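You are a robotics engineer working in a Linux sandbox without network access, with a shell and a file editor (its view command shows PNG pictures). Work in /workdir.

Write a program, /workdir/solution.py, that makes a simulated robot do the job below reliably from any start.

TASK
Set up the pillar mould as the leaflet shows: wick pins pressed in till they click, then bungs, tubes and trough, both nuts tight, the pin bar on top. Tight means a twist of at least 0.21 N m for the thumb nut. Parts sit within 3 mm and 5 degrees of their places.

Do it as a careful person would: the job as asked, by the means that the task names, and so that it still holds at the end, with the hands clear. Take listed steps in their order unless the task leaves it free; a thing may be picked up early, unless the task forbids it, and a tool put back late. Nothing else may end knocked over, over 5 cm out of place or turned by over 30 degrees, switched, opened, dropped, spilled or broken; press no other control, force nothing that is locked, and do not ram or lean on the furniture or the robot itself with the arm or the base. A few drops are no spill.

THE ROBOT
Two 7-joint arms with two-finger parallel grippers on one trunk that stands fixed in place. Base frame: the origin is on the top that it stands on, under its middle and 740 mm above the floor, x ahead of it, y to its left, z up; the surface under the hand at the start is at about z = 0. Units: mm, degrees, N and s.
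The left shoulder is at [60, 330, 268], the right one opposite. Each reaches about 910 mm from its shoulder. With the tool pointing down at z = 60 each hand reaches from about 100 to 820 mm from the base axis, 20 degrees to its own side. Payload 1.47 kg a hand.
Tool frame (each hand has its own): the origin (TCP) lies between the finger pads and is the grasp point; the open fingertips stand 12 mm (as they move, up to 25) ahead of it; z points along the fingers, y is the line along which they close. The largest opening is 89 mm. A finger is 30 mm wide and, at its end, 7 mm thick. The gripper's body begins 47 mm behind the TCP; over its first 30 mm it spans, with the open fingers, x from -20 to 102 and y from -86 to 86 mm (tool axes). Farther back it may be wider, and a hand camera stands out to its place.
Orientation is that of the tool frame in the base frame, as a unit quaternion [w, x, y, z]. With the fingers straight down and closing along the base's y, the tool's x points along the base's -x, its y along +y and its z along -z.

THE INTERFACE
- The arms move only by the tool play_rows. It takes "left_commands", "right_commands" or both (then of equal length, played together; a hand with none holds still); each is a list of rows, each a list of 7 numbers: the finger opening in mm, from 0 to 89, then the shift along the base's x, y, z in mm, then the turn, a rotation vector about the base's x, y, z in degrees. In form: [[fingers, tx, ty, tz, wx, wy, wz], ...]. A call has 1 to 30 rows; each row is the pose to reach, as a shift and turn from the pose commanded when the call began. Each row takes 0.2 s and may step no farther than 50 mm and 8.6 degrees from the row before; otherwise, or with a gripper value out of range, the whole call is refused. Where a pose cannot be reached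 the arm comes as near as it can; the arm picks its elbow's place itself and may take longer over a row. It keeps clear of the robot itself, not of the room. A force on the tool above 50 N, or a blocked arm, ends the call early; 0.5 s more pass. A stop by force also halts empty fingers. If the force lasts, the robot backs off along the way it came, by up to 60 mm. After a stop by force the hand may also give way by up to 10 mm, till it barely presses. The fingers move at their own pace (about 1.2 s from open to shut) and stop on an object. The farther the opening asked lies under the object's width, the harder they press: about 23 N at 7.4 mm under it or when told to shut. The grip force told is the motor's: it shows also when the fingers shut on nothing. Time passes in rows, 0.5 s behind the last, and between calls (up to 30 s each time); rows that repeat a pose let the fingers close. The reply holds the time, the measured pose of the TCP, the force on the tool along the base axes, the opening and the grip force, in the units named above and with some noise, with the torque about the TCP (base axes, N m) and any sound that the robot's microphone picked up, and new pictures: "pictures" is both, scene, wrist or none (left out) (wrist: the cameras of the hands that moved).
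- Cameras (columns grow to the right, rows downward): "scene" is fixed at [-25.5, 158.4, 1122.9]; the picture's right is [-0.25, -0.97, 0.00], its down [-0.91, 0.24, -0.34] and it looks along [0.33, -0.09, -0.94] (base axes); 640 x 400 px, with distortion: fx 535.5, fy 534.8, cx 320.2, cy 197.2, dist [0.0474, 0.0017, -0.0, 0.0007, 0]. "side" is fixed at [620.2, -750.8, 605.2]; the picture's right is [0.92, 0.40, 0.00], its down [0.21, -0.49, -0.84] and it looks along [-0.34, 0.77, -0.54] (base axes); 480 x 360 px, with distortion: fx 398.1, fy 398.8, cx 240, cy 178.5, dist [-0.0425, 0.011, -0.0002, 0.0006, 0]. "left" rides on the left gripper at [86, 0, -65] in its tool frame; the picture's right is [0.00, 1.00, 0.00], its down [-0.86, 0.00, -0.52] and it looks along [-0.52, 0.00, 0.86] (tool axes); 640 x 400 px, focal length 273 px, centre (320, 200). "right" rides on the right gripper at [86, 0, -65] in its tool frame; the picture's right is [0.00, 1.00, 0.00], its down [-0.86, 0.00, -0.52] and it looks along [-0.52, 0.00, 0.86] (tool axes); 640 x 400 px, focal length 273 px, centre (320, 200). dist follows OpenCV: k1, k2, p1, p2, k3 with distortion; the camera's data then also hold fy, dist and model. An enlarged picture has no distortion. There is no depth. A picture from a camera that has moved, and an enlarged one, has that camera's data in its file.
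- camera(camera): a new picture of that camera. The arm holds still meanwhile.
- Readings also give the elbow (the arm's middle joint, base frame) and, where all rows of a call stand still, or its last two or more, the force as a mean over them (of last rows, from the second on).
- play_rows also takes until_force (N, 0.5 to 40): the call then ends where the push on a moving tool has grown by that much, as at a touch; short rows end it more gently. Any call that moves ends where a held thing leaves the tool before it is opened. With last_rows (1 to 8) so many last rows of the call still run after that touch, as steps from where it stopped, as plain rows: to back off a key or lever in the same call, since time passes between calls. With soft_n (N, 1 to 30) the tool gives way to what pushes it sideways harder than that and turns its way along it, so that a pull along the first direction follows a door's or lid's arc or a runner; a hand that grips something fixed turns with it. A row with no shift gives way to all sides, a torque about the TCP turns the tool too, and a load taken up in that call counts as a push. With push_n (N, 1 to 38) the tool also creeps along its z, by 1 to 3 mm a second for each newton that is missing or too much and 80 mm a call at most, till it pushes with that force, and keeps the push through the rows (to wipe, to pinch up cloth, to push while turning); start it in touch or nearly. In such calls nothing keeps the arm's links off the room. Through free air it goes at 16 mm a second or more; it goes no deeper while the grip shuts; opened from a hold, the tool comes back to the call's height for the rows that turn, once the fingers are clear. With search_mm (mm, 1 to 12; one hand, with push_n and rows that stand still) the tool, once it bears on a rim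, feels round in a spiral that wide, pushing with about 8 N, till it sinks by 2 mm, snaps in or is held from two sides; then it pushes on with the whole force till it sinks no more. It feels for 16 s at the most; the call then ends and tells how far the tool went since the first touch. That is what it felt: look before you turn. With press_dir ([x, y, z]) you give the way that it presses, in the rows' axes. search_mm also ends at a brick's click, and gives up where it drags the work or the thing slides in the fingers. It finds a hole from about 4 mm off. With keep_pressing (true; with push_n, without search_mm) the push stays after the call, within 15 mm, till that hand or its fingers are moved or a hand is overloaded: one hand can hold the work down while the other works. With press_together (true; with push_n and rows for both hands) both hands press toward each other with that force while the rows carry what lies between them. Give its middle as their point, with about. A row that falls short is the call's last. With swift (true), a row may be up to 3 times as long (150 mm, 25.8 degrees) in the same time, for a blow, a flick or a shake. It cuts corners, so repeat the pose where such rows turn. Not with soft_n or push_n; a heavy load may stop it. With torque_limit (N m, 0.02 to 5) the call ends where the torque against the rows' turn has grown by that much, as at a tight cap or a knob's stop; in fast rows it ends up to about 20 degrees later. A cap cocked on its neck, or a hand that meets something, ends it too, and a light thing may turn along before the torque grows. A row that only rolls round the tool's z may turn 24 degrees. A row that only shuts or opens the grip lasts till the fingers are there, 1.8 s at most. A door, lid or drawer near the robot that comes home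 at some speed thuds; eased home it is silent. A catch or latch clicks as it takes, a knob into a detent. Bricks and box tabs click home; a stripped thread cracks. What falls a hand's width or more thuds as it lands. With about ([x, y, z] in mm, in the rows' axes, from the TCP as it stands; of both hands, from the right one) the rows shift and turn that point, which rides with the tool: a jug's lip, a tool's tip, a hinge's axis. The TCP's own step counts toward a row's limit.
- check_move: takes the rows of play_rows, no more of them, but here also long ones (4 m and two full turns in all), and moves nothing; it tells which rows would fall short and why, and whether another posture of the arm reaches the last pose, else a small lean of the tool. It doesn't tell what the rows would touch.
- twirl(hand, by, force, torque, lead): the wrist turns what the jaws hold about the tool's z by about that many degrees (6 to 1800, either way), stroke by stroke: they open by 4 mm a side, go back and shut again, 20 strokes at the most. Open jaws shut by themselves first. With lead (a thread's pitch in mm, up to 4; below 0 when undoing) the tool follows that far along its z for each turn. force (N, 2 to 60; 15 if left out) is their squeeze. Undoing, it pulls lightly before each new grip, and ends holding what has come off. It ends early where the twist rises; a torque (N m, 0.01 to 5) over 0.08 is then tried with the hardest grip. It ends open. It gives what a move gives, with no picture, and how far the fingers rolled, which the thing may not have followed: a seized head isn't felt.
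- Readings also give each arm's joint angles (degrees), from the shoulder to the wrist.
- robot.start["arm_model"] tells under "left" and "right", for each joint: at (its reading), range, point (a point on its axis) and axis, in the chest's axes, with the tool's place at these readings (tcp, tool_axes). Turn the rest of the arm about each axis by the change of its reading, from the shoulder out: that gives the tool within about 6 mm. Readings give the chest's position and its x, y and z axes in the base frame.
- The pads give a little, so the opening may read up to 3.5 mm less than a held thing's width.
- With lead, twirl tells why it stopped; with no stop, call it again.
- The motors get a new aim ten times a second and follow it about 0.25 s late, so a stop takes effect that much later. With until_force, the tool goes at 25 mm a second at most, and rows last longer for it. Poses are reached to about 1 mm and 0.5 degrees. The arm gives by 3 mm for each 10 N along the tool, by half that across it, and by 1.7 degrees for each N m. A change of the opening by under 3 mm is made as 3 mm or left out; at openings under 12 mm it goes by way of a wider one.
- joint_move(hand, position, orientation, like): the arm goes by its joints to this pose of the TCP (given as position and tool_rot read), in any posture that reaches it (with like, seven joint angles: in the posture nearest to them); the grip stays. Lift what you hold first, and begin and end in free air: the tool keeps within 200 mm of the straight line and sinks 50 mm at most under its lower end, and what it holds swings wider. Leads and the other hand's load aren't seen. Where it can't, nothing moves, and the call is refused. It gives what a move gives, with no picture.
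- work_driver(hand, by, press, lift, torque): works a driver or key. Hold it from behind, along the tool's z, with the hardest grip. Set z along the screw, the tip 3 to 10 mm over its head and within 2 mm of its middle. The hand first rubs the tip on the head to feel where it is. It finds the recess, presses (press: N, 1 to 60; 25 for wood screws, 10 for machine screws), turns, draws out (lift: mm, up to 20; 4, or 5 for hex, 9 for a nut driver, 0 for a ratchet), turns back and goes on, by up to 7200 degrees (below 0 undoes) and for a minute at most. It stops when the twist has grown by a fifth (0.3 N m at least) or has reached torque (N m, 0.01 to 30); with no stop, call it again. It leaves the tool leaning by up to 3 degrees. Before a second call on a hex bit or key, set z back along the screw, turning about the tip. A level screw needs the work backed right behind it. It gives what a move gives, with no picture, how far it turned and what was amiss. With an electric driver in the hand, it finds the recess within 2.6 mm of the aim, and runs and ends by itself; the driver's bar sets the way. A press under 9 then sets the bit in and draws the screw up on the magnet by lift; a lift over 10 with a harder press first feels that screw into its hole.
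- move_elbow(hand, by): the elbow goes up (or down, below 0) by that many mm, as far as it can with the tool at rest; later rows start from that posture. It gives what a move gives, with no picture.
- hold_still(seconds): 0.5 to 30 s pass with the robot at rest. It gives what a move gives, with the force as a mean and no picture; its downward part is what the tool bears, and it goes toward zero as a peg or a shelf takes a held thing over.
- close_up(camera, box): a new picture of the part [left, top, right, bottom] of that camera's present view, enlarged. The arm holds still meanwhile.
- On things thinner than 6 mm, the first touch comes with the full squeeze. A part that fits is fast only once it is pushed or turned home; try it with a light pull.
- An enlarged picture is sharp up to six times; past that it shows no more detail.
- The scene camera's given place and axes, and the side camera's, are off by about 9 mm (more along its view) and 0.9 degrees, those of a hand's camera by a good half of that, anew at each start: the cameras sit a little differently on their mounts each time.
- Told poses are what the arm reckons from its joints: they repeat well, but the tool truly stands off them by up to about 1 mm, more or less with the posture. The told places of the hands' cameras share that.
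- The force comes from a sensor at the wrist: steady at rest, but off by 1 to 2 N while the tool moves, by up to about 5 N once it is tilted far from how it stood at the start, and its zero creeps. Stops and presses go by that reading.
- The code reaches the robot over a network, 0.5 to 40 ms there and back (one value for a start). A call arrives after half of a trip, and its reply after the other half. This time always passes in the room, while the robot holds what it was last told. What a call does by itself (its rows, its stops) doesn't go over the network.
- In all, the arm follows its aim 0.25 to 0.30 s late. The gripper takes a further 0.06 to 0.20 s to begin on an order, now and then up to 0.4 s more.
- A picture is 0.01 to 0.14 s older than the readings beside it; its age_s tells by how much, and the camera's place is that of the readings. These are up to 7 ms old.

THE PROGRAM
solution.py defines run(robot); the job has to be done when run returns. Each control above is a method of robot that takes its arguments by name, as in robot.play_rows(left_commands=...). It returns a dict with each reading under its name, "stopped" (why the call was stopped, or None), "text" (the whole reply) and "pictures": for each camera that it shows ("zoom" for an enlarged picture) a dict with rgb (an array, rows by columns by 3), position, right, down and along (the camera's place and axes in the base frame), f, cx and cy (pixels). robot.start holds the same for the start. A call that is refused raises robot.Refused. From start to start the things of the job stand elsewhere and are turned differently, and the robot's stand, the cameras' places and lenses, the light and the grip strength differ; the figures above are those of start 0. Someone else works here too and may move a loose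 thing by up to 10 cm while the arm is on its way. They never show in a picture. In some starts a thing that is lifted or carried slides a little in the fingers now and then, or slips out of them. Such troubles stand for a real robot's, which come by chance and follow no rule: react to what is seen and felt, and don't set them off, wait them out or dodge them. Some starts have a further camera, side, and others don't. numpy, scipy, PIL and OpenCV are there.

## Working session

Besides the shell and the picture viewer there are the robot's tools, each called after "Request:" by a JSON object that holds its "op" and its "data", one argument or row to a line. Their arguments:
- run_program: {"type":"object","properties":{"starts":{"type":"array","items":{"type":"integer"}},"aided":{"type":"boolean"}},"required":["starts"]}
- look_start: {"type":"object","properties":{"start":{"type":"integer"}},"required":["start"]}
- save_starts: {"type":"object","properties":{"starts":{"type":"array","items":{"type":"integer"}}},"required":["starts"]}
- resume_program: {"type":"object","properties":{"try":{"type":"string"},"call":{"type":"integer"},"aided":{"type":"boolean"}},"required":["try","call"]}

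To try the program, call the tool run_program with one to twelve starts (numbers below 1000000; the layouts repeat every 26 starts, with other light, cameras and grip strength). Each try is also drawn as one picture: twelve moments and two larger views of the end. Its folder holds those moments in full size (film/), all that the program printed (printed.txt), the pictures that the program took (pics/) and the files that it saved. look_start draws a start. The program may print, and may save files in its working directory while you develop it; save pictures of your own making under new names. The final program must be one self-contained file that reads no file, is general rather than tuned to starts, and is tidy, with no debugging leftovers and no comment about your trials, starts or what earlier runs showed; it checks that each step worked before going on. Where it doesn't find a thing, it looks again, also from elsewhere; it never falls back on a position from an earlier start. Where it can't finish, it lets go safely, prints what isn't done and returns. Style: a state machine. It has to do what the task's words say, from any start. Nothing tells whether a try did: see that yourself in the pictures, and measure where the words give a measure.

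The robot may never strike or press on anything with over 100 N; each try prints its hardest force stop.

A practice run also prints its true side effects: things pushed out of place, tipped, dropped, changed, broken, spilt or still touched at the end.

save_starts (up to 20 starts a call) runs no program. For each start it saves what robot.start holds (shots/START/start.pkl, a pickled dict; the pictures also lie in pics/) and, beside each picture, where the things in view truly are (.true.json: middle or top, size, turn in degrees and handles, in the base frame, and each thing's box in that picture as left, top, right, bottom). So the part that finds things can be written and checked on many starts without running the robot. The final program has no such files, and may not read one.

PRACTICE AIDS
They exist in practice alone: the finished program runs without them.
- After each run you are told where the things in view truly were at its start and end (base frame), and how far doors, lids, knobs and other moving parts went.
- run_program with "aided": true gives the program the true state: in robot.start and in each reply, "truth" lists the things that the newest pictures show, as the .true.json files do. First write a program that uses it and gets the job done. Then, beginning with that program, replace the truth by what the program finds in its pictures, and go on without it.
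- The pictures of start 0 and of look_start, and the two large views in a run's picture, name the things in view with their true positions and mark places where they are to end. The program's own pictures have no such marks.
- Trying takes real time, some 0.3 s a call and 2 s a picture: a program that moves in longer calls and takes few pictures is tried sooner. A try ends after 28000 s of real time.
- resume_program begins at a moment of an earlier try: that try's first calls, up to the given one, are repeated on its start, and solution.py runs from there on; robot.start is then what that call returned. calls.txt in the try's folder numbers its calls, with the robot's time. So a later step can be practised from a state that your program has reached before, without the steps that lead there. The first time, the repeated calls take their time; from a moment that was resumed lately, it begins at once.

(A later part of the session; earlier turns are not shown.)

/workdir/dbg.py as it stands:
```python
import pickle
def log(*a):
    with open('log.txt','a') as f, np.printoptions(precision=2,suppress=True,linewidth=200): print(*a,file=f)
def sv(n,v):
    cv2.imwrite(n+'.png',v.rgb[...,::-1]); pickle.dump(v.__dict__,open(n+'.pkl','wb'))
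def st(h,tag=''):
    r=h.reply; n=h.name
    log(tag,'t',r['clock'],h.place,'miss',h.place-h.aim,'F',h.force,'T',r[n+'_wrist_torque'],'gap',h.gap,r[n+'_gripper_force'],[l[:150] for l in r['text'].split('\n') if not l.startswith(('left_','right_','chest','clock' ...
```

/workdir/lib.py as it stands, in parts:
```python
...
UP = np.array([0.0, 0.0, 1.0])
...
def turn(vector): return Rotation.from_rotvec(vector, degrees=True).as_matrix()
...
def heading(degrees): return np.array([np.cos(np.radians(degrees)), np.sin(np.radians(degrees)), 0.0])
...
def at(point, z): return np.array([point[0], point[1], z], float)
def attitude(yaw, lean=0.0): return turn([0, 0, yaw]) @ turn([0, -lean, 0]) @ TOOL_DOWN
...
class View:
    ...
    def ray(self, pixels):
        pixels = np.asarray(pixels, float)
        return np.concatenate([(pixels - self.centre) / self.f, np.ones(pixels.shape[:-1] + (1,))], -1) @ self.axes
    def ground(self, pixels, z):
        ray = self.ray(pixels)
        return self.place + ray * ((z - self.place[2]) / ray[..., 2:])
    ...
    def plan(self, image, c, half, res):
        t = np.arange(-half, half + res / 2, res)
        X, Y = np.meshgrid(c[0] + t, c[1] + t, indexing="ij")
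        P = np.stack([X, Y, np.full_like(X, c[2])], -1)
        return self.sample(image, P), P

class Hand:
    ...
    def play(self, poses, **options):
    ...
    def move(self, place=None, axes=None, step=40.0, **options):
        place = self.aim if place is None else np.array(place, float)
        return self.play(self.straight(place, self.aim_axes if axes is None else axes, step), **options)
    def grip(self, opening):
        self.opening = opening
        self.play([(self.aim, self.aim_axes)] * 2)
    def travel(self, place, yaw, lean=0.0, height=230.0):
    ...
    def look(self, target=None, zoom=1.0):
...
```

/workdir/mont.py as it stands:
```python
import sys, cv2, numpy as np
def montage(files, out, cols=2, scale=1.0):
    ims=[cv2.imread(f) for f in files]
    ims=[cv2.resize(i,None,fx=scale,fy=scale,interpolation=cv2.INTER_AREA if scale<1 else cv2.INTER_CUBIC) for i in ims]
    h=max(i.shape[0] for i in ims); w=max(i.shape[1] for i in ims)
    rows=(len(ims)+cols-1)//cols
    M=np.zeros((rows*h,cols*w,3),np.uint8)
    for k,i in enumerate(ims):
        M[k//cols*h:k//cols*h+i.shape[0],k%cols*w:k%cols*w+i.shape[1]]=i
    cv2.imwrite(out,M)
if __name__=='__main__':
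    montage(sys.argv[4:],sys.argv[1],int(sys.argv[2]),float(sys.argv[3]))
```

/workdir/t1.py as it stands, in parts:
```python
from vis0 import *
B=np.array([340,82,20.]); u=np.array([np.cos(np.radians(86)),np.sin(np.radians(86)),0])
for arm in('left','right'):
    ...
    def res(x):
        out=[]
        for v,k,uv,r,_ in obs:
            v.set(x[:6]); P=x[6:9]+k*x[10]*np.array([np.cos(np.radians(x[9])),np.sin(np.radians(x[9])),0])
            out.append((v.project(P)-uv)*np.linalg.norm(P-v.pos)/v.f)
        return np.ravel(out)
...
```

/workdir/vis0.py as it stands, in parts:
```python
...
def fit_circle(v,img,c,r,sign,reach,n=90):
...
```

View /workdir/pics/m.png

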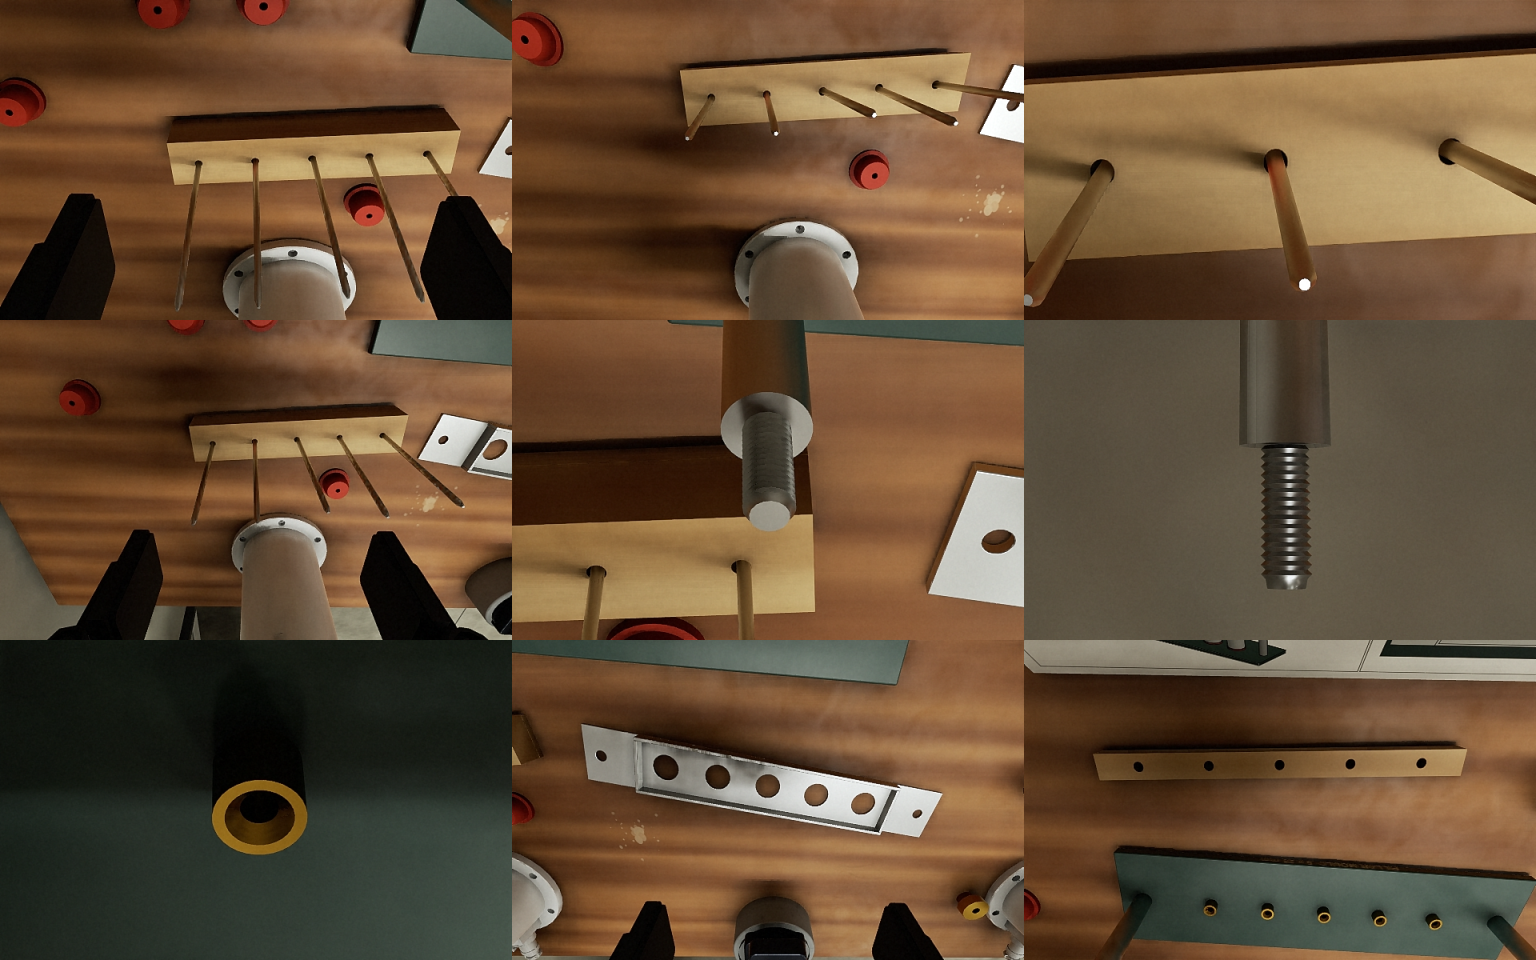

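```bash
cd /workdir; cat > dev.py <<'E'
from lib import *
import pickle,glob,sys
from vis0 import ring_map, fit_circle
np.set_printoptions(precision=2,suppress=True,linewidth=170)
def ld(f):
    v=View.__new__(View); v.__dict__=pickle.load(open(f,'rb')); v.pos=v.place; return v
def tri(pairs):
    A=np.zeros((3,3)); b=np.zeros(3)
    for v,uv in pairs:
        d=v.ray(uv); d/=np.linalg.norm(d); M=np.eye(3)-np.outer(d,d); A+=M; b+=M@v.place
    return np.linalg.solve(A,b)
E
cat > t3.py <<'E'
from dev import *
D='runs/008_start0/'
def circ(v,uv,z,r,reach=1.0,sign=0):
    img=v.rgb.astype('f4'); 
    if sign: img=img.sum(2)
    c,r,q=fit_circle(v,img,v.ground(uv,z),r,sign,reach); return c,r,q
k=1/0.8
v=ld(D+'sock.pkl'); print('sock',circ(v,[259*k,177*k],22,5.4,.5),circ(v,[259*k,177*k],22,4,.5)); print('bore',circ(v,[259*k,167*k],19.5,2.3,.5))
v=ld(D+'stud0.pkl'); print('studtop',circ(v,[(769-512)*k,(515-320)*k],126,3,.5)); 
for z in (104,105,106): print('shoulder',circ(v,[(767-512)*k,(427-320)*k],z,7.5,.7))
v=ld(D+'stud2.pkl')
for uv in [(1286,444),(1286,575),(1286,590),(1262,500),(1309,500),(1240,440),(1330,440),(1268,589),(1304,589)]:
    d=v.ray([(uv[0]-1024)*k,(uv[1]-320)*k]); print(uv,v.place+d*(242.6-v.place[1])/d[1])
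col=v.rgb[int(130*k):int(250*k),int(255*k):int(270*k)].mean((1,2)); F=abs(np.fft.rfft(col-col.mean(),4096)); F[:150]=0; per=4096/F.argmax(); print('pitch',per*np.linalg.norm(v.place[:2]-[351,242.6])/v.f*(np.cos(np.radians(0))))
v=ld(D+'tr0.pkl')
for uv,r in [((601,756),5),((666,767),12),((717,777),12),((767,786),12),((816,795),12),((862,803),12),((917,813),5)]: print('tr',circ(v,[(uv[0]-512)*k,(uv[1]-640)*k],3,r,1.5))
for uv in [(635,735),(637,792),(880,833),(898,786)]: print('rim',v.ground([(uv[0]-512)*k,(uv[1]-640)*k],16))
v=ld(D+'bar0.pkl')
for uv in [(1138,767),(1208,766),(1279,765),(1350,764),(1421,763)]: print('bar',circ(v,[(uv[0]-1024)*k,(uv[1]-640)*k],16,3.3,1))
a,b,c=ld(D+'blk0.pkl'),ld(D+'blk1.pkl'),ld(D+'blk2.pkl')
for p,q in [((167,143),(681,70)),((175,184),(688,127)),((460,130),(971,53))]: print('corner',tri([(a,np.array(p)*k),(b,(np.array(q)-[512,0])*k)]))
for q in [(711,96),(767,94),(822,91),(879,88),(936,84)]: print('hole',b.ground((np.array(q)-[512,0])*k,30))
for q in [(687,138),(776,133),(873,115),(956,123)]: print('tip',b.ground((np.array(q)-[512,0])*k,141))
v=ld(D+'blk1z.pkl'); print(circ(v,[(1304-1024)*k,284*k],141,1,.3),circ(v,[(1276-1024)*k,159*k],30,3,.5))
import vis0
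p=pickle.load(open('runs/005_start0/b_inhand.pkl','rb')); v=View(p,[340.4,360.8,29.3],np.array([5.89,-5.03,-10.05,-0.26,-0.03,0.33])); v.pos=v.place
print('bung',circ(v,[355,186],20,11.5,1),circ(v,[355,186],20,2.3,.5))
E
python3 t3.py
```

```text
sock (array([339.21,  82.76,  22.  ]), np.float64(5.527067907579302), np.float64(1.0)) (array([339.19,  82.76,  22.  ]), np.float64(4.059898984439593), np.float64(1.0))
bore (array([338.88,  82.71,  19.5 ]), np.float64(2.4426991686134727), np.float64(0.4777777777777778))
studtop (array([349.4 , 242.33, 126.  ]), np.float64(2.9938766091483027), np.float64(0.9888888888888889))
shoulder (array([347.81, 242.29, 104.  ]), np.float64(7.626655305207352), np.float64(0.8333333333333334))
shoulder (array([348.62, 242.33, 105.  ]), np.float64(7.57254617567042), np.float64(0.8333333333333334))
shoulder (array([349.44, 242.36, 106.  ]), np.float64(7.519023713516191), np.float64(0.8333333333333334))
(1286, 444) [349.86 242.6  106.29]
(1286, 575) [350.1  242.6  124.76]
(1286, 590) [350.12 242.6  126.76]
(1262, 500) [353.81 242.6  114.43]
(1309, 500) [346.28 242.6  114.41]
(1240, 440) [357.4  242.6  105.72]
(1330, 440) [342.63 242.6  105.68]
(1268, 589) [352.91 242.6  126.63]
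(1304, 589) [347.33 242.6  126.62]
pitch 1.6326889136108758
tr (array([223.19, 168.39,   3.  ]), np.float64(4.944238220057697), np.float64(1.0))
tr (array([212.3 , 109.22,   3.  ]), np.float64(12.104682444575248), np.float64(1.0))
tr (array([203.24,  59.96,   3.  ]), np.float64(12.140578007440649), np.float64(1.0))
tr (array([194.17,  10.84,   3.  ]), np.float64(12.163589120104067), np.float64(1.0))
tr (array([185.01, -38.29,   3.  ]), np.float64(12.09026244866639), np.float64(1.0))
tr (array([175.94, -87.4 ,   3.  ]), np.float64(12.057333397436961), np.float64(1.0))
tr (array([ 164.97, -146.27,    3.  ]), np.float64(4.882524731645396), np.float64(1.0))
rim [244.1  126.71  16.  ]
rim [192.48 136.64  16.  ]
rim [ 149.09 -106.04   16.  ]
rim [ 199.48 -112.18   16.  ]
bar (array([463.49, 224.17,  16.  ]), np.float64(3.4094053642217332), np.float64(1.0))
bar (array([464.34, 174.27,  16.  ]), np.float64(3.384933586715543), np.float64(1.0))
bar (array([465.15, 124.34,  16.  ]), np.float64(3.402939920546103), np.float64(1.0))
bar (array([465.98,  74.53,  16.  ]), np.float64(3.380496219442123), np.float64(1.0))
bar (array([466.81,  24.78,  16.  ]), np.float64(3.3656021123875717), np.float64(1.0))
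corner [246.46 425.82  29.36]
corner [208.17 424.25  27.58]
corner [257.79 226.26  28.28]
hole [230.04 405.37  30.  ]
hole [231.59 365.07  30.  ]
hole [233.77 325.8   30.  ]
hole [235.94 285.43  30.  ]
hole [238.73 245.58  30.  ]
tip [224.6  404.68 141.  ]
tip [227.03 364.26 141.  ]
tip [234.91 321.84 141.  ]
tip [231.79 284.33 141.  ]
(array([226.82, 364.26, 141.  ]), np.float64(0.8346830086582228), np.float64(1.0)) (array([231.31, 365.3 ,  30.  ]), np.float64(2.788991584163646), np.float64(0.7888888888888889))
bung (array([340.93, 360.68,  20.  ]), np.float64(11.13471104167787), np.float64(0.2111111111111111)) (array([340.81, 360.96,  20.  ]), np.float64(2.2395334893052015), np.float64(0.34444444444444444))
```

```bash
cd /workdir; sed -i 's/B=np.array(\[340,82,20.\])/B=np.array([340,82,22.])/; s/P=x\[6:9\]+k\*x\[10\]/P=np.r_[x[6:8],22]+k*50/; s/, .sd.,np.sqrt.*$/)/' t1.py; python3 t1.py | grep '^\[' | cut -c1-90
cat > exp.py <<'E'
def tilt_to(v):
    v=v/np.linalg.norm(v); a=np.cross(UP,v); return turn(a*57.3)
def run(robot):
    L=Hand(robot,'left'); R=Hand(robot,'right')
    L.mount=np.array([5.7,-5.03,-9.6,-0.26,-0.03,0.33]); R.mount=np.array([-4.04,-1.73,7.67,0.29,0.28,0.2])
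    B=np.array([339.7,82.76,0]); u=heading(86.01)
    R.travel([300,-450,300],270)
    pins=[((230.0,405.4),(224.6,404.7)),((231.5,365.3),(226.9,364.3)),((233.8,325.8),(234.9,321.8)),((235.9,285.4),(231.8,284.3)),((238.6,245.4),None)]
    for k,(h,t) in enumerate(pins):
        L.opening=22
        hole=at(h,28)
        L.travel(at(h,200)+[-75,0,0],180); v=L.look(at(h,100),4); sv(f'tip{k}',v)
        if t is None:
            im=v.rgb.astype('f4').min(2); pl,P=v.plan(im,at(h,141),7,0.1); pl=cv2.GaussianBlur(pl,(0,0),5); t=P[np.unravel_index(pl.argmax(),pl.shape)][:2]; log('tip',t)
        tip=at(t,141); d=tip-hole; d/=np.linalg.norm(d); foot=hole-d*22-at(d,0)/np.linalg.norm(d[:2])*0.0
        axis=d if k!=3 else UP
        Q=tilt_to(axis)@attitude(180); g=tip-d*2
        L.move(g+axis*45,Q); L.move(g,step=15); L.grip(0); st(L,f'grip{k}')
        local=L.axes.T@(tip-d*135-L.place); log('foot in hand',local)
        L.move(L.aim+axis*30,step=10); st(L,'lift')
        s=B+u*50*(2-k); Q=attitude(176)
        off=np.array([[0,0,0],[1.5,0,0],[0,0,0],[0,0,0],[0,0,0]][k])
        L.travel(at(s,24+3)-Q@local+off,176,height=290); st(L,'hover'); sv(f'hover{k}',L.look(at(s,22),5))
        if k in(0,3):
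            for i in range(12):
                L.move(L.aim-UP*2,step=2); log('  z',(L.place+L.axes@local)[2].round(1),L.force,L.reply['text'].count('click'))
                if L.force[2]>28: break
        else:
            L.move(L.aim-UP*25,step=2,until_force=3); st(L,'touch'); log('  z',(L.place+L.axes@local)[2].round(1))
            L.play([(L.aim,L.aim_axes)]*8,push_n=20); st(L,'push'); log('  z',(L.place+L.axes@local)[2].round(1))
        L.move(L.aim+UP*1); L.grip(22); st(L,'open'); L.move(L.aim+UP*60)
    L.travel(at(B,200)+[20,0,0],176); sv('done',L.look(at(B,100),1))
E
cat lib.py dbg.py exp.py > solution.py
```

```text
[  6.11  -5.03 -10.03  -0.26  -0.03   0.33 339.71  82.77  21.99  86.01  50.  ]
[ -3.17  -1.46   8.35   0.34   0.29   0.39 339.42  82.4   24.76  86.42  50.  ]
```

Request:
{"op": "run_program", "data": {
  "starts": [0],
  "aided": true
}}

```text
start 0: the program ran to its end; ended at 120 s after 89 calls; force stops 0; side effects: none; picture: runs/009_start0/film.png
truly, at the start (base frame, mm): mould base middle [340.0, 82.0, 63.0], turned -94.0 degrees; bung middle [264.0, 533.0, 10.0], turned 72.0 degrees; mould tube middle [315.0, -405.0, 45.0], turned -96.0 degrees; bung middle [337.0, 425.0, 10.0], turned 102.0 degrees; mould tube middle [531.0, -176.0, 45.0], turned -14.0 degrees; bung middle [438.0, 458.0, 10.0], turned -154.0 degrees; mould tube middle [197.0, -265.0, 45.0], turned -142.0 degrees; bung middle [170.0, 273.0, 10.0], turned -113.0 degrees; mould tube middle [410.0, -234.0, 45.0], turned -179.0 degrees; bung middle [340.0, 361.0, 10.0], turned 47.0 degrees; mould tube middle [439.0, -97.0, 45.0], turned -166.0 degrees; pouring trough middle [195.0, 10.0, 8.0], turned -100.0 degrees; pin bar middle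 [466.0, 124.0, 8.0], turned 91.0 degrees; wick pin middle [227.0, 405.0, 74.0], turned 93.0 degrees; wick pin middle [230.0, 364.0, 74.0], turned 93.0 degrees; wick pin middle [235.0, 323.0, 74.0], turned 93.0 degrees
truly, at the end (base frame, mm): mould base middle [340.0, 82.0, 63.0], turned -94.0 degrees; bung middle [264.0, 533.0, 10.0], turned 72.0 degrees; mould tube middle [315.0, -405.0, 45.0], turned -96.0 degrees; bung middle [337.0, 425.0, 10.0], turned 102.0 degrees; mould tube middle [531.0, -176.0, 45.0], turned -14.0 degrees; bung middle [438.0, 458.0, 10.0], turned -154.0 degrees; mould tube middle [197.0, -265.0, 45.0], turned -142.0 degrees; bung middle [170.0, 273.0, 10.0], turned -113.0 degrees; mould tube middle [410.0, -234.0, 45.0], turned -179.0 degrees; bung middle [340.0, 361.0, 10.0], turned 47.0 degrees; mould tube middle [439.0, -97.0, 45.0], turned -166.0 degrees; pouring trough middle [195.0, 10.0, 8.0], turned -100.0 degrees; pin bar middle [466.0, 124.0, 8.0], turned 91.0 degrees; wick pin middle [352.0, 179.0, 81.0], turned 104.0 degrees; wick pin middle [343.0, 132.0, 80.0], turned 104.0 degrees; wick pin middle [340.0, 82.0, 80.0], turned 104.0 degrees
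```

```bash
cd /workdir; D=$(ls -d runs/* | tail -1); cut -c1-230 $D/log.txt
```

```text
grip0 t 14.1 [224.4 405.2 139.2] miss [-0.17  0.31  0.11] F [ 0.  -0.1  0.2] T [0.02, 0.0, 0.0] gap 4.1 20.7 []
foot in hand [  0.25   0.2  133.21]
lift t 15.5 [223.1 404.7 169. ] miss [-0.03 -0.   -0.04] F [ 0.   0.  -0.3] T [-0.01, 0.0, -0.01] gap 4.1 21.0 []
hover t 19.5 [346.6 182.5 160.9] miss [ 0.14 -0.19  0.55] F [ 0.2 -0.1  0. ] T [0.0, 0.04, 0.0] gap 4.1 20.5 []
  z 25.1 [0.3 0.  0. ] 0
  z 22.7 [ 0.  -0.1  0. ] 0
  z 20.8 [ 0.1  0.  -0.3] 0
  z 19.7 [-0.1 -0.1  0. ] 0
  z 17.0 [0.  0.  0.2] 0
  z 14.9 [0. 0. 0.] 0
  z 13.2 [-0.1 -0.1  0.5] 0
  z 13.1 [-0.3  0.1  4.5] 0
  z 12.9 [0.1 0.3 8.2] 0
  z 12.2 [ 0.5  0.4 11. ] 0
  z 11.0 [ 0.3  0.7 11.8] 0
  z 8.4 [ 0.2  0.6 11.9] 0
open t 31.4 [348.8 182.4 142.1] miss [-0.05  0.48 -0.27] F [ 0.  -0.2  0. ] T [0.02, 0.0, -0.01] gap 22.1 0.2 []
grip1 t 39.1 [226.3 364.4 139.2] miss [-0.44  0.04  0.11] F [0.2 0.1 0.3] T [-0.02, 0.02, 0.01] gap 4.1 20.8 []
foot in hand [  0.76  -0.04 133.22]
lift t 40.3 [226.3 364.4 169.8] miss [0.63 0.24 0.59] F [ 0.1 -0.2 -0.1] T [0.02, 0.01, -0.01] gap 4.1 20.2 []
hover t 44.3 [343.8 132.5 160.6] miss [-0.09 -0.13  0.3 ] F [ 0.1  0.1 -0.2] T [-0.01, 0.02, 0.0] gap 4.1 20.2 []
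touch t 46.9 [344.4 133.  146. ] miss [0. 0. 0.] F [0.2 0.  0.4] T [-0.02, 0.0, -0.01] gap 4.1 20.5 ["stopped in row 10 (left hand): the force on the tool changed by as much as was asked; the commanded pose now lies on the row's l
  z 12.8
push t 49.1 [345.8 131.8 133.2] miss [0. 0. 0.] F [-1.4  2.3 13.2] T [0.09, 0.0, -0.01] gap 3.6 20.7 ['heard: snap']
  z -0.0
open t 52.2 [344.1 132.2 133. ] miss [-1.36  0.3  -0.78] F [ 0.3  0.2 -0.2] T [-0.03, 0.03, -0.01] gap 22.1 0.1 []
grip2 t 59.6 [235.2 321.9 139.3] miss [0.19 0.02 0.18] F [ 0.2 -0.4  0. ] T [0.0, 0.02, -0.01] gap 4.1 20.4 []
foot in hand [ -0.01   0.38 133.3 ]
lift t 60.8 [235.2 321.  169.7] miss [-0.08  0.14  0.48] F [0.4 0.3 0.1] T [-0.05, 0.05, -0.01] gap 4.1 20.7 []
hover t 64.5 [339.8  82.6 160.5] miss [ 0.05 -0.43  0.16] F [ 0.1  0.2 -0.1] T [-0.04, 0.01, -0.01] gap 4.1 20.7 []
touch t 67.0 [340.1  82.8 146.7] miss [0. 0. 0.] F [ 0.4 -0.1  0.8] T [-0.04, 0.04, 0.0] gap 4.1 20.7 ["stopped in row 9 (left hand): the force on the tool changed by as much as was asked; the commanded pose now lies on the row's 
  z 13.4
push t 69.2 [341.4  82.3 132. ] miss [0. 0. 0.] F [-1.1  1.9 12.7] T [0.02, 0.03, -0.01] gap 3.6 20.7 ['heard: snap']
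  z -1.3
open t 72.2 [340.5  82.4 132.1] miss [-0.72  0.08 -0.56] F [ 0.1 -0.1 -0.2] T [0.01, 0.01, 0.0] gap 22.1 0.0 []
grip3 t 80.5 [232.  284.1 139. ] miss [ 0.08 -0.14 -0.  ] F [ 0.1  0.  -0.1] T [-0.01, 0.0, 0.0] gap 4.1 19.9 []
foot in hand [  5.22  -0.73 132.89]
lift t 81.7 [232.1 284.2 168.7] miss [ 0.15 -0.03 -0.24] F [ 0.   0.1 -0.3] T [-0.02, 0.0, 0.0] gap 4.1 20.5 []
hover t 85.7 [330.8  31.8 159.7] miss [-0.13 -0.58 -0.15] F [0.1 0.  0. ] T [0.0, 0.01, -0.01] gap 4.1 20.4 []
  z 24.4 [-0.1  0.1 -0.2] 0
  z 23.3 [ 0.1  0.3 -0.1] 0
  z 20.7 [-0.2  0.2 -0.2] 0
  z 18.6 [ 0.2 -0.1 -0.3] 0
  z 16.5 [ 0.   0.  -0.4] 0
  z 14.9 [-0.1  0.1 -0.1] 0
  z 13.4 [-0.2  0.   1.2] 0
  z 13.3 [-0.8  0.2  3.9] 0
  z 13.1 [ 0.3 -0.2  7.1] 0
  z 12.4 [-0.4  0.7 10.1] 0
  z 11.0 [-0.3  0.7 10.9] 0
  z 9.2 [-0.1  0.6 11. ] 0
open t 97.6 [332.7  32.3 141.9] miss [-0.21  0.46  0.04] F [ 0.   0.1 -0.2] T [-0.03, -0.02, 0.0] gap 22.1 0.2 []
tip [243.4 241.5]
grip4 t 104.9 [243.5 241.9 138. ] miss [ 0.1   0.23 -0.67] F [-0.1  0.1 -0.2] T [-0.03, 0.0, 0.0] gap 4.1 21.0 []
foot in hand [  0.25   0.23 132.  ]
lift t 106.3 [245.  241.4 168.6] miss [ 0.26  0.61 -0.02] F [ 0.1  0.2 -0.5] T [-0.04, 0.01, -0.01] gap 4.1 20.3 []
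hover t 110.2 [331.8 -17.3 158.9] miss [-0.57 -0.44 -0.08] F [ 0.1 -0.1 -0.2] T [0.0, 0.01, -0.01] gap 4.1 20.5 []
touch t 112.8 [333.4 -17.  145.3] miss [0. 0. 0.] F [ 0.2 -0.1  0.4] T [0.01, 0.0, -0.01] gap 4.1 20.6 ["stopped in row 10 (left hand): the force on the tool changed by as much as was asked; the commanded pose now lies on the row'
  z 13.3
push t 115.0 [333.5 -17.5 129.1] miss [0. 0. 0.] F [-1.1  1.5 10.8] T [0.08, 0.04, 0.0] gap 3.6 20.4 ['heard: snap']
  z -2.9
open t 117.5 [333.5 -17.4 129.1] miss [-0.02  0.06 -0.64] F [ 0.2 -0.4 -0.2] T [0.05, 0.02, -0.01] gap 22.1 0.0 []
```

```bash
cd /workdir; cat > exp.py <<'E'
def tilt_to(v):
    v=v/np.linalg.norm(v); a=np.cross(UP,v); return turn(a*57.3)
def run(robot):
    L=Hand(robot,'left'); R=Hand(robot,'right')
    L.mount=np.array([6.1,-5.03,-10,-0.26,-0.03,0.33]); R.mount=np.array([-4.04,-1.73,7.67,0.29,0.28,0.2])
    B=np.array([339.7,82.76,0]); u=heading(86.01)
    R.travel([300,-450,300],270)
    pins=[((230.0,405.4),(224.6,404.7)),((231.5,365.3),(226.9,364.3)),((233.8,325.8),(234.9,321.8)),((235.9,285.4),(231.8,284.3)),((238.6,245.4),(243.4,241.5))]
    for k,(h,t) in enumerate(pins):
        L.opening=22
        hole=at(h,28)
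        tip=at(t,141); d=tip-hole; d/=np.linalg.norm(d)
        axis=d if k!=3 else UP
        Q=tilt_to(axis)@attitude(93); g=tip-axis*30
        L.travel(g+axis*70,93,height=290);L.move(g+axis*70,Q); L.move(g,step=15); L.grip(0)
        local=L.axes.T@(tip-d*135-L.place); log('foot in hand',local)
        L.move(L.aim+axis*30,step=10)
        s=B+u*50*(2-k); Q=attitude(86)
        off=np.array([[0,0,0],[2.5,0,0],[0,0,0],[0,0,0],[0,0,0]][k])
        L.travel(at(s,24+3)-Q@local+off,86,height=270); 
        if k==0:
            sv(f'hover{k}',L.look(at(s,60),2))
            L.move(L.aim-UP*25,step=2,until_force=3)
            for i in range(14):
                L.move(L.aim-UP*2.5); log('  z',L.place[2],L.force,L.reply['text'].count('snap'))
                if L.force[2]>28: break
        else:
            L.move(L.aim-UP*25,step=2,until_force=3); log('  touch z',(L.place+L.axes@local)[2].round(1),L.force)
            L.move(at(L.aim,85),step=3,until_force=22); st(L,'push')
        L.move(L.aim+UP*3); L.grip(22); L.move(L.aim+UP*90)
    for k,b in enumerate([(340,361),(337,425),(438,458),(264,533),(170,273)]):
        L.opening=45
        L.travel(at(b,33),[90,90,90,180,180][k] if k<4 else 270); L.grip(10); st(L,'bung')
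        s=B+u*50*(2-k); off=np.array([[0,0,0],[2,0,0],[0,3,0],[4,0,0],[0,0,0]][k])
        L.travel(at(s,147.5+33+5)+off,86)
        if k==0: sv('bunghover',L.look(at(s,150),3))
        L.move(at(L.aim,108),step=3,until_force=3); st(L,'down')
        if k==0: sv('bungdown',L.look(at(s,70),1.5))
        L.grip(40); st(L,'open'); L.move(at(L.aim,200))
    L.travel(at(B,200)+[20,0,0],176); sv('done',L.look(at(B,100),1))
E
cat lib.py dbg.py exp.py > solution.py
```

```text
(no output)
```

Request:
{"op": "run_program", "data": {
  "starts": [0],
  "aided": true
}}

```text
start 0: the program ran to its end; ended at 215 s after 113 calls; force stops 1, the hardest at 69 N; side effects: none; picture: runs/010_start0/film.png
truly, at the start (base frame, mm): mould base middle [340.0, 82.0, 63.0], turned -94.0 degrees; bung middle [264.0, 533.0, 10.0], turned 72.0 degrees; mould tube middle [315.0, -405.0, 45.0], turned -96.0 degrees; bung middle [337.0, 425.0, 10.0], turned 102.0 degrees; mould tube middle [531.0, -176.0, 45.0], turned -14.0 degrees; bung middle [438.0, 458.0, 10.0], turned -154.0 degrees; mould tube middle [197.0, -265.0, 45.0], turned -142.0 degrees; bung middle [170.0, 273.0, 10.0], turned -113.0 degrees; mould tube middle [410.0, -234.0, 45.0], turned -179.0 degrees; bung middle [340.0, 361.0, 10.0], turned 47.0 degrees; mould tube middle [439.0, -97.0, 45.0], turned -166.0 degrees; pouring trough middle [195.0, 10.0, 8.0], turned -100.0 degrees; pin bar middle [466.0, 124.0, 8.0], turned 91.0 degrees; wick pin middle [227.0, 405.0, 74.0], turned 93.0 degrees; wick pin middle [230.0, 364.0, 74.0], turned 93.0 degrees; wick pin middle [235.0, 323.0, 74.0], turned 93.0 degrees
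truly, at the end (base frame, mm): mould base middle [340.0, 82.0, 63.0], turned -94.0 degrees; bung middle [436.0, 31.0, 10.0], turned -22.0 degrees; mould tube middle [315.0, -405.0, 45.0], turned -96.0 degrees; bung middle [343.0, 132.0, 22.0], turned 108.0 degrees; mould tube middle [531.0, -176.0, 45.0], turned -14.0 degrees; bung middle [340.0, 83.0, 22.0], turned -157.0 degrees; mould tube middle [197.0, -265.0, 45.0], turned -142.0 degrees; bung middle [170.0, 273.0, 10.0], turned -113.0 degrees; mould tube middle [410.0, -234.0, 45.0], turned -179.0 degrees; bung middle [346.0, 182.0, 22.0], turned 39.0 degrees; mould tube middle [439.0, -97.0, 45.0], turned -166.0 degrees; pouring trough middle [195.0, 10.0, 8.0], turned -100.0 degrees; pin bar middle [466.0, 124.0, 8.0], turned 91.0 degrees; wick pin middle [348.0, 182.0, 80.0], turned 86.0 degrees; wick pin middle [343.0, 132.0, 80.0], turned 87.0 degrees; wick pin middle [340.0, 82.0, 80.0], turned 86.0 degrees
```

```bash
cd /workdir; D=$(ls -d runs/* | tail -1); sed 's/miss \[[^]]*\]//; s/T \[[^]]*\]//; s/(left hand): the force on the tool changed[^"]*"//' $D/log.txt | cut -c1-170; python3 mont.py pics/m.png 2 0.8 $D/{hover0,bunghover,bungdown,done}.png
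```

```text
foot in hand [ -0.98   0.3  105.04]
  z 122.5 [-0.1  0.3  0. ] 0
  z 119.2 [ 0.1 -0.1 -0.2] 0
  z 118.4 [-0.6  0.6  3.5] 0
  z 118.3 [-2.2  1.2  9.3] 0
  z 117.9 [-3.1  0.4 12.5] 0
  z 116.0 [-3.8  0.  13.9] 0
  z 113.8 [-3.2  0.1 13.9] 0
  z 110.2 [-3.3 -0.4 12.6] 0
  z 108.2 [-4.1 -0.3 13.8] 0
  z 105.4 [-3.3  0.4 13.4] 0
  z 103.3 [-4.  -0.2 13.6] 0
  z 100.1 [-7.3  2.3 15.1] 1
  z 100.1 [-9.4  3.3 20.6] 0
  z 100.0 [-10.5   4.6  26.9] 0
foot in hand [  0.49   0.04 104.88]
  touch z 21.0 [-0.1  0.   0.1]
push t 50.5 [344.  131.8 100.3]  F [-3.2  0.1 -0.1]  gap 3.6 20.4 ['heard: snap', "stopped in row 13 ]
foot in hand [ -0.58  -0.26 105.  ]
  touch z 13.4 [-0.2  0.2  0.9]
push t 71.7 [339.4  81.9 100.5]  F [-0.2  2.6  1.6]  gap 3.6 20.6 ['heard: snap', "stopped in row 12 ]
foot in hand [ -1.35  -5.27 105.39]
  touch z 22.0 [-0.3  0.2  0.2]
push t 92.2 [332.5  28.4 109.3]  F [ 0.4 -0.1 -0.3]  gap 3.6 21.0 ["stopped in row 12 ]
foot in hand [ -7.39   9.89 150.28]
  touch z 2.5 [ 0.1  0.1 -0.1]
push t 116.0 [342.  -25.   84.6]  F [ 0.  -0.1 -0.4]  gap 0.0 18.5 ['stops so far: 1, the hardest at 69 N']
bung t 126.2 [340.7 360.7  33.3]  F [ 0.6 -0.1  0.9]  gap 21.1 22.5 ['stops so far: 1, the hardest at 69 N']
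down t 135.3 [346.8 182.2 117.6]  F [ 0.1  0.  -0.2]  gap 26.4 22.2 ['heard: pop', 'stops so far: 1, the hardest at 69 N', "stopped in row 7 ]
open t 136.7 [346.8 182.1 117.5]  F [ 0.2  0.  -0.1]  gap 39.6 0.0 ['stops so far: 1, the hardest at 69 N']
bung t 142.7 [336.8 425.8  32.9]  F [0.2 0.  1.2]  gap 21.1 22.9 ['stops so far: 1, the hardest at 69 N']
down t 148.9 [345.6 132.5 164.3]  F [-0.2  0.1 -0.3]  gap 25.9 22.6 ['heard: pop', 'stops so far: 1, the hardest at 69 N', "stopped in row 9 ]
open t 150.2 [345.6 132.5 164.3]  F [ 0.   0.  -0.2]  gap 39.6 0.0 ['heard: snap, thud', 'stops so far: 1, the hardest at 69 N']
bung t 156.3 [437.5 458.6  34.2]  F [-0.8  0.2  2.2]  gap 22.1 22.6 ['stops so far: 1, the hardest at 69 N']
down t 162.8 [340.1  85.4 165.2]  F [-0.2  0.  -0.3]  gap 26.9 22.5 ['heard: pop', 'stops so far: 1, the hardest at 69 N', "stopped in row 9 ]
open t 164.1 [340.1  85.4 165.1]  F [ 0.1  0.  -0.1]  gap 39.6 0.1 ['heard: snap', 'stops so far: 1, the hardest at 69 N']
bung t 171.8 [263.4 533.7  34.2]  F [-1.   0.   2.8]  gap 21.6 23.0 ['stops so far: 1, the hardest at 69 N']
down t 184.1 [340.   32.8 107.8]  F [ 0.1  0.1 -0.3]  gap 21.1 23.2 ['stops so far: 1, the hardest at 69 N']
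open t 185.7 [340.   32.8 107.8]  F [ 0.1  0.2 -0.4]  gap 40.3 0.1 ['stops so far: 1, the hardest at 69 N']
bung t 195.6 [170.1 273.2 218.8]  F [ 0.  -0.1 -0.2]  gap 10.3 0.1 ['stops so far: 1, the hardest at 69 N']
down t 208.7 [332.8 -17.1 107.8]  F [-0.3  0.1 -0.1]  gap 10.3 0.1 ['stops so far: 1, the hardest at 69 N']
open t 210.3 [332.9 -17.2 107.9]  F [ 0.1  0.1 -0.2]  gap 40.3 0.0 ['stops so far: 1, the hardest at 69 N']
```

View /workdir/pics/m.png

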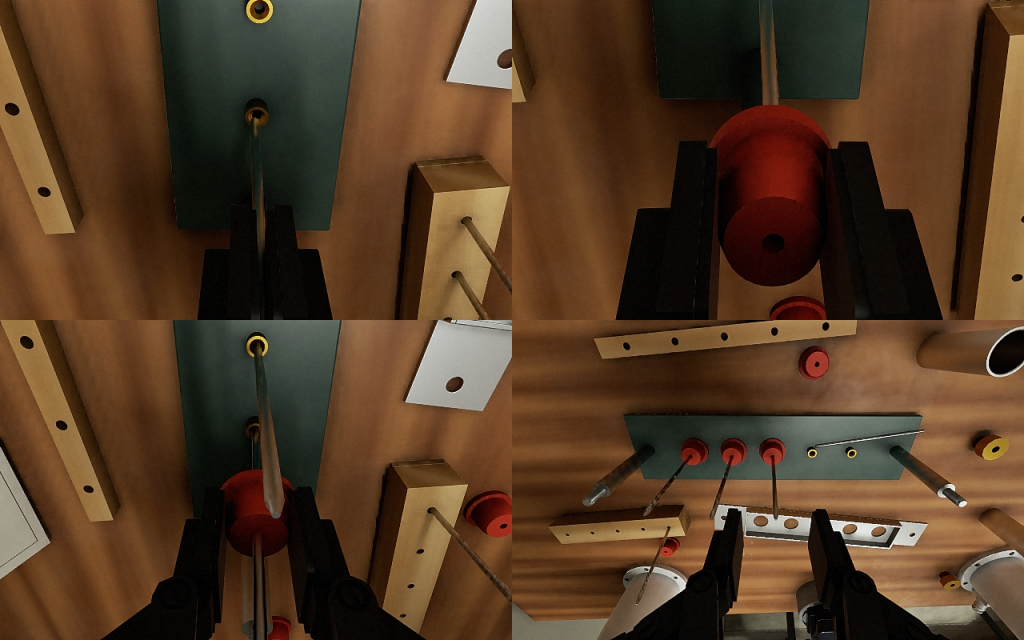

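```bash
cd /workdir; awk '$2>88 && $2<130' runs/010_start0/calls.txt | tr '\n' ';'; cat >> dbg.py <<'E'
class Spy:
    """Logs every call."""
    def __init__(s,r): s._r=r; s.start=r.start; s.Refused=r.Refused; s.n=0
    def __getattr__(s,name):
        f=getattr(s._r,name)
        def g(**k):
            s.n+=1
            try: r=f(**k)
            except Exception as e:
                open('spy.txt','a').write(f'{s.n} {name} REFUSED {e}\n'); raise
            h='left' if 'left_commands' in k or 'left' in (k.get('hand'),k.get('camera')) else 'right'
            extra=[l[:260].replace('the force on the tool changed by as much as was asked; the commanded pose now lies on the row\'s line, as far along as the tool got','TOUCH') for l in r['text'].split('\n') if not l.startswith(('left_','right_','chest','clock','left joints','right joints','stops so far','taken','every row')) and 'of its own' not in l]
            opts={a:b for a,b in k.items() if not a.endswith('commands') and a not in('hand','camera','box')}
            s_=f"{s.n} {name[:6]} {h[0]} {opts or ''}"
            if h+'_position' in r: s_+=f" t{r['clock']} {r[h+'_position']} F{r[h+'_force']} T{r[h+'_wrist_torque']} g{r[h+'_finger_gap']}/{r[h+'_gripper_force']} J{[round(x) for x in r[h+'_joint angles']]}"
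            open('spy.txt','a').write(s_+(f' {extra}' if extra else '')+'\n')
            return r
        return g
E
```

```text
55 89.2 s play_rows;56 92.2 s play_rows;57 93.0 s play_rows;58 94.3 s play_rows;59 95.5 s play_rows;60 98.7 s play_rows;61 99.5 s play_rows;62 101.0 s play_rows;63 102.4 s play_rows;64 103.7 s play_rows;65 107.1 s play_rows;66 110.3 s play_rows;67 114.5 s play_rows;68 116.0 s play_rows;69 116.8 s play_rows;70 118.2 s play_rows;71 119.3 s play_rows;72 123.5 s play_rows;73 124.6 s play_rows;74 126.2 s play_rows;75 129.2 s play_rows;76 129.2 s close_up;
```

```bash
cd /workdir; cat > exp.py <<'E'
def run(robot):
    robot=Spy(robot)
    L=Hand(robot,'left'); R=Hand(robot,'right'); L.opening=22
    L.mount=np.array([6.1,-5.03,-10,-0.26,-0.03,0.33])
    sv('a',L.look())
    L.move(at(L.aim,111),step=5,until_force=2); sv('b',L.look())
    cv2.imwrite('c.png',robot.camera(camera='side')['pictures']['side']['rgb'][...,::-1])
E
cat lib.py dbg.py exp.py > solution.py
```

```text
(no output)
```

Request:
{"op": "resume_program", "data": {
  "try": "runs/010_start0",
  "call": 61
}}

```text
start 0: the program ran to its end; ended at 102 s after 4 calls; force stops 0; side effects: pm pin5 is still touched; picture: runs/011_start0/film.png
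truly, at the start (base frame, mm): mould base middle [340.0, 82.0, 63.0], turned -94.0 degrees; bung middle [264.0, 533.0, 10.0], turned 72.0 degrees; mould tube middle [315.0, -405.0, 45.0], turned -96.0 degrees; bung middle [337.0, 425.0, 10.0], turned 102.0 degrees; mould tube middle [531.0, -176.0, 45.0], turned -14.0 degrees; bung middle [438.0, 458.0, 10.0], turned -154.0 degrees; mould tube middle [197.0, -265.0, 45.0], turned -142.0 degrees; bung middle [170.0, 273.0, 10.0], turned -113.0 degrees; mould tube middle [410.0, -234.0, 45.0], turned -179.0 degrees; bung middle [340.0, 361.0, 10.0], turned 47.0 degrees; mould tube middle [439.0, -97.0, 45.0], turned -166.0 degrees; pouring trough middle [195.0, 10.0, 8.0], turned -100.0 degrees; pin bar middle [466.0, 124.0, 8.0], turned 91.0 degrees; wick pin middle [227.0, 405.0, 74.0], turned 93.0 degrees; wick pin middle [230.0, 364.0, 74.0], turned 93.0 degrees; wick pin middle [235.0, 323.0, 74.0], turned 93.0 degrees
truly, at the end (base frame, mm): mould base middle [340.0, 82.0, 63.0], turned -94.0 degrees; bung middle [264.0, 533.0, 10.0], turned 72.0 degrees; mould tube middle [315.0, -405.0, 45.0], turned -96.0 degrees; bung middle [337.0, 425.0, 10.0], turned 102.0 degrees; mould tube middle [531.0, -176.0, 45.0], turned -14.0 degrees; bung middle [438.0, 458.0, 10.0], turned -154.0 degrees; mould tube middle [197.0, -265.0, 45.0], turned -142.0 degrees; bung middle [170.0, 273.0, 10.0], turned -113.0 degrees; mould tube middle [410.0, -234.0, 45.0], turned -179.0 degrees; bung middle [340.0, 361.0, 10.0], turned 47.0 degrees; mould tube middle [439.0, -97.0, 45.0], turned -166.0 degrees; pouring trough middle [195.0, 10.0, 8.0], turned -100.0 degrees; pin bar middle [466.0, 124.0, 8.0], turned 91.0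 degrees; wick pin middle [346.0, 182.0, 80.0], turned 86.0 degrees; wick pin middle [343.0, 132.0, 80.0], turned 86.0 degrees; wick pin middle [340.0, 82.0, 80.0], turned 86.0 degrees
```

```bash
cd /workdir; D=$(ls -d runs/* | tail -1); cat $D/spy.txt;  python3 mont.py pics/m.png 3 0.7 $D/{a,b,c}.png
```

```text
1 camera l 
2 play_r l {'until_force': 2} t101.5 [245.3, 239.8, 157.0] F[0.2, 0.2, 0.5] T[-0.03, 0.0, 0.0] g22.1/0.1 J[40, -53, -14, 168, -12, 68, -50] ['stopped in row 7 (left hand): TOUCH']
3 camera l 
4 camera r 
```

View /workdir/pics/m.png

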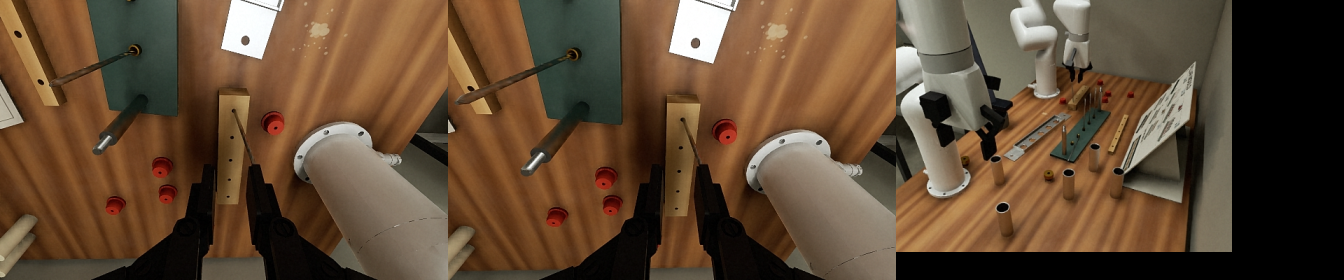

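```bash
cd /workdir; cat > exp.py <<'E'
def run(robot):
    robot=Spy(robot)
    L=Hand(robot,'left'); R=Hand(robot,'right')
    L.mount=np.array([6.1,-5.03,-10,-0.26,-0.03,0.33]); R.mount=np.array([-4.04,-1.73,7.67,0.29,0.28,0.2])
    B=np.array([339.7,82.76,0]); u=heading(86.01)
    R.travel([300,-450,300],270)
    pins=[(230.0,405.4),(231.5,365.3),(233.8,325.8),(235.9,285.4),(238.3,245.4)]
    for k,h in enumerate(pins):
        L.opening=24
        L.travel(at(h,175),93,height=270); L.move(at(h,108),step=5,until_force=3); L.grip(0)
        L.move(L.aim+UP*30,step=10)
        s=B+u*50*(2-k)
        L.travel(at(s,24+3+102),86,height=270); sv(f'hover{k}',L.look(at(s,60),1.6))
        L.move(L.aim-UP*25,step=2,until_force=3)
        L.move(at(L.aim,85),step=3,until_force=22)
        L.grip(22); L.move(L.aim+UP*90)
    for k,b in enumerate([(340,361),(337,425),(438,458),(264,533)]):
        L.opening=45
        L.travel(at(b,33),[90,90,90,180][k]); L.grip([10,23,10,23][k])
        s=B+u*50*(2-k); off=np.array([[0,0,0],[0,0,0],[2,0,0],[2,0,0]][k])
        L.travel(at(s,147.5+33+2)+off,86)
        for i in range(9):
            L.move(L.aim-UP*3)
            if L.force[2]>8: break
        L.move(at(L.aim,104),step=3,until_force=8)
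        L.grip(40); L.move(at(L.aim,200))
E
cat lib.py dbg.py exp.py > solution.py
```

```text
(no output)
```

Request:
{"op": "run_program", "data": {
  "starts": [0],
  "aided": true
}}

```text
start 0: the program ran to its end; ended at 199 s after 113 calls; force stops 0; side effects: none; picture: runs/012_start0/film.png
truly, at the start (base frame, mm): mould base middle [340.0, 82.0, 63.0], turned -94.0 degrees; bung middle [264.0, 533.0, 10.0], turned 72.0 degrees; mould tube middle [315.0, -405.0, 45.0], turned -96.0 degrees; bung middle [337.0, 425.0, 10.0], turned 102.0 degrees; mould tube middle [531.0, -176.0, 45.0], turned -14.0 degrees; bung middle [438.0, 458.0, 10.0], turned -154.0 degrees; mould tube middle [197.0, -265.0, 45.0], turned -142.0 degrees; bung middle [170.0, 273.0, 10.0], turned -113.0 degrees; mould tube middle [410.0, -234.0, 45.0], turned -179.0 degrees; bung middle [340.0, 361.0, 10.0], turned 47.0 degrees; mould tube middle [439.0, -97.0, 45.0], turned -166.0 degrees; pouring trough middle [195.0, 10.0, 8.0], turned -100.0 degrees; pin bar middle [466.0, 124.0, 8.0], turned 91.0 degrees; wick pin middle [227.0, 405.0, 74.0], turned 93.0 degrees; wick pin middle [230.0, 364.0, 74.0], turned 93.0 degrees; wick pin middle [235.0, 323.0, 74.0], turned 93.0 degrees
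truly, at the end (base frame, mm): mould base middle [340.0, 82.0, 63.0], turned -94.0 degrees; bung middle [337.0, 29.0, 32.0], turned -23.0 degrees; mould tube middle [315.0, -405.0, 45.0], turned -96.0 degrees; bung middle [343.0, 133.0, 22.0], turned 100.0 degrees; mould tube middle [531.0, -176.0, 45.0], turned -14.0 degrees; bung middle [339.0, 82.0, 22.0], turned -169.0 degrees; mould tube middle [197.0, -265.0, 45.0], turned -142.0 degrees; bung middle [170.0, 273.0, 10.0], turned -113.0 degrees; mould tube middle [410.0, -234.0, 45.0], turned -179.0 degrees; bung middle [346.0, 182.0, 22.0], turned 38.0 degrees; mould tube middle [439.0, -97.0, 45.0], turned -166.0 degrees; pouring trough middle [195.0, 10.0, 8.0], turned -100.0 degrees; pin bar middle [466.0, 124.0, 8.0], turned 91.0 degrees; wick pin middle [346.0, 182.0, 80.0], turned 86.0 degrees; wick pin middle [342.0, 136.0, 79.0], turned 88.0 degrees; wick pin middle [336.0, 79.0, 79.0], turned 86.0 degrees
```

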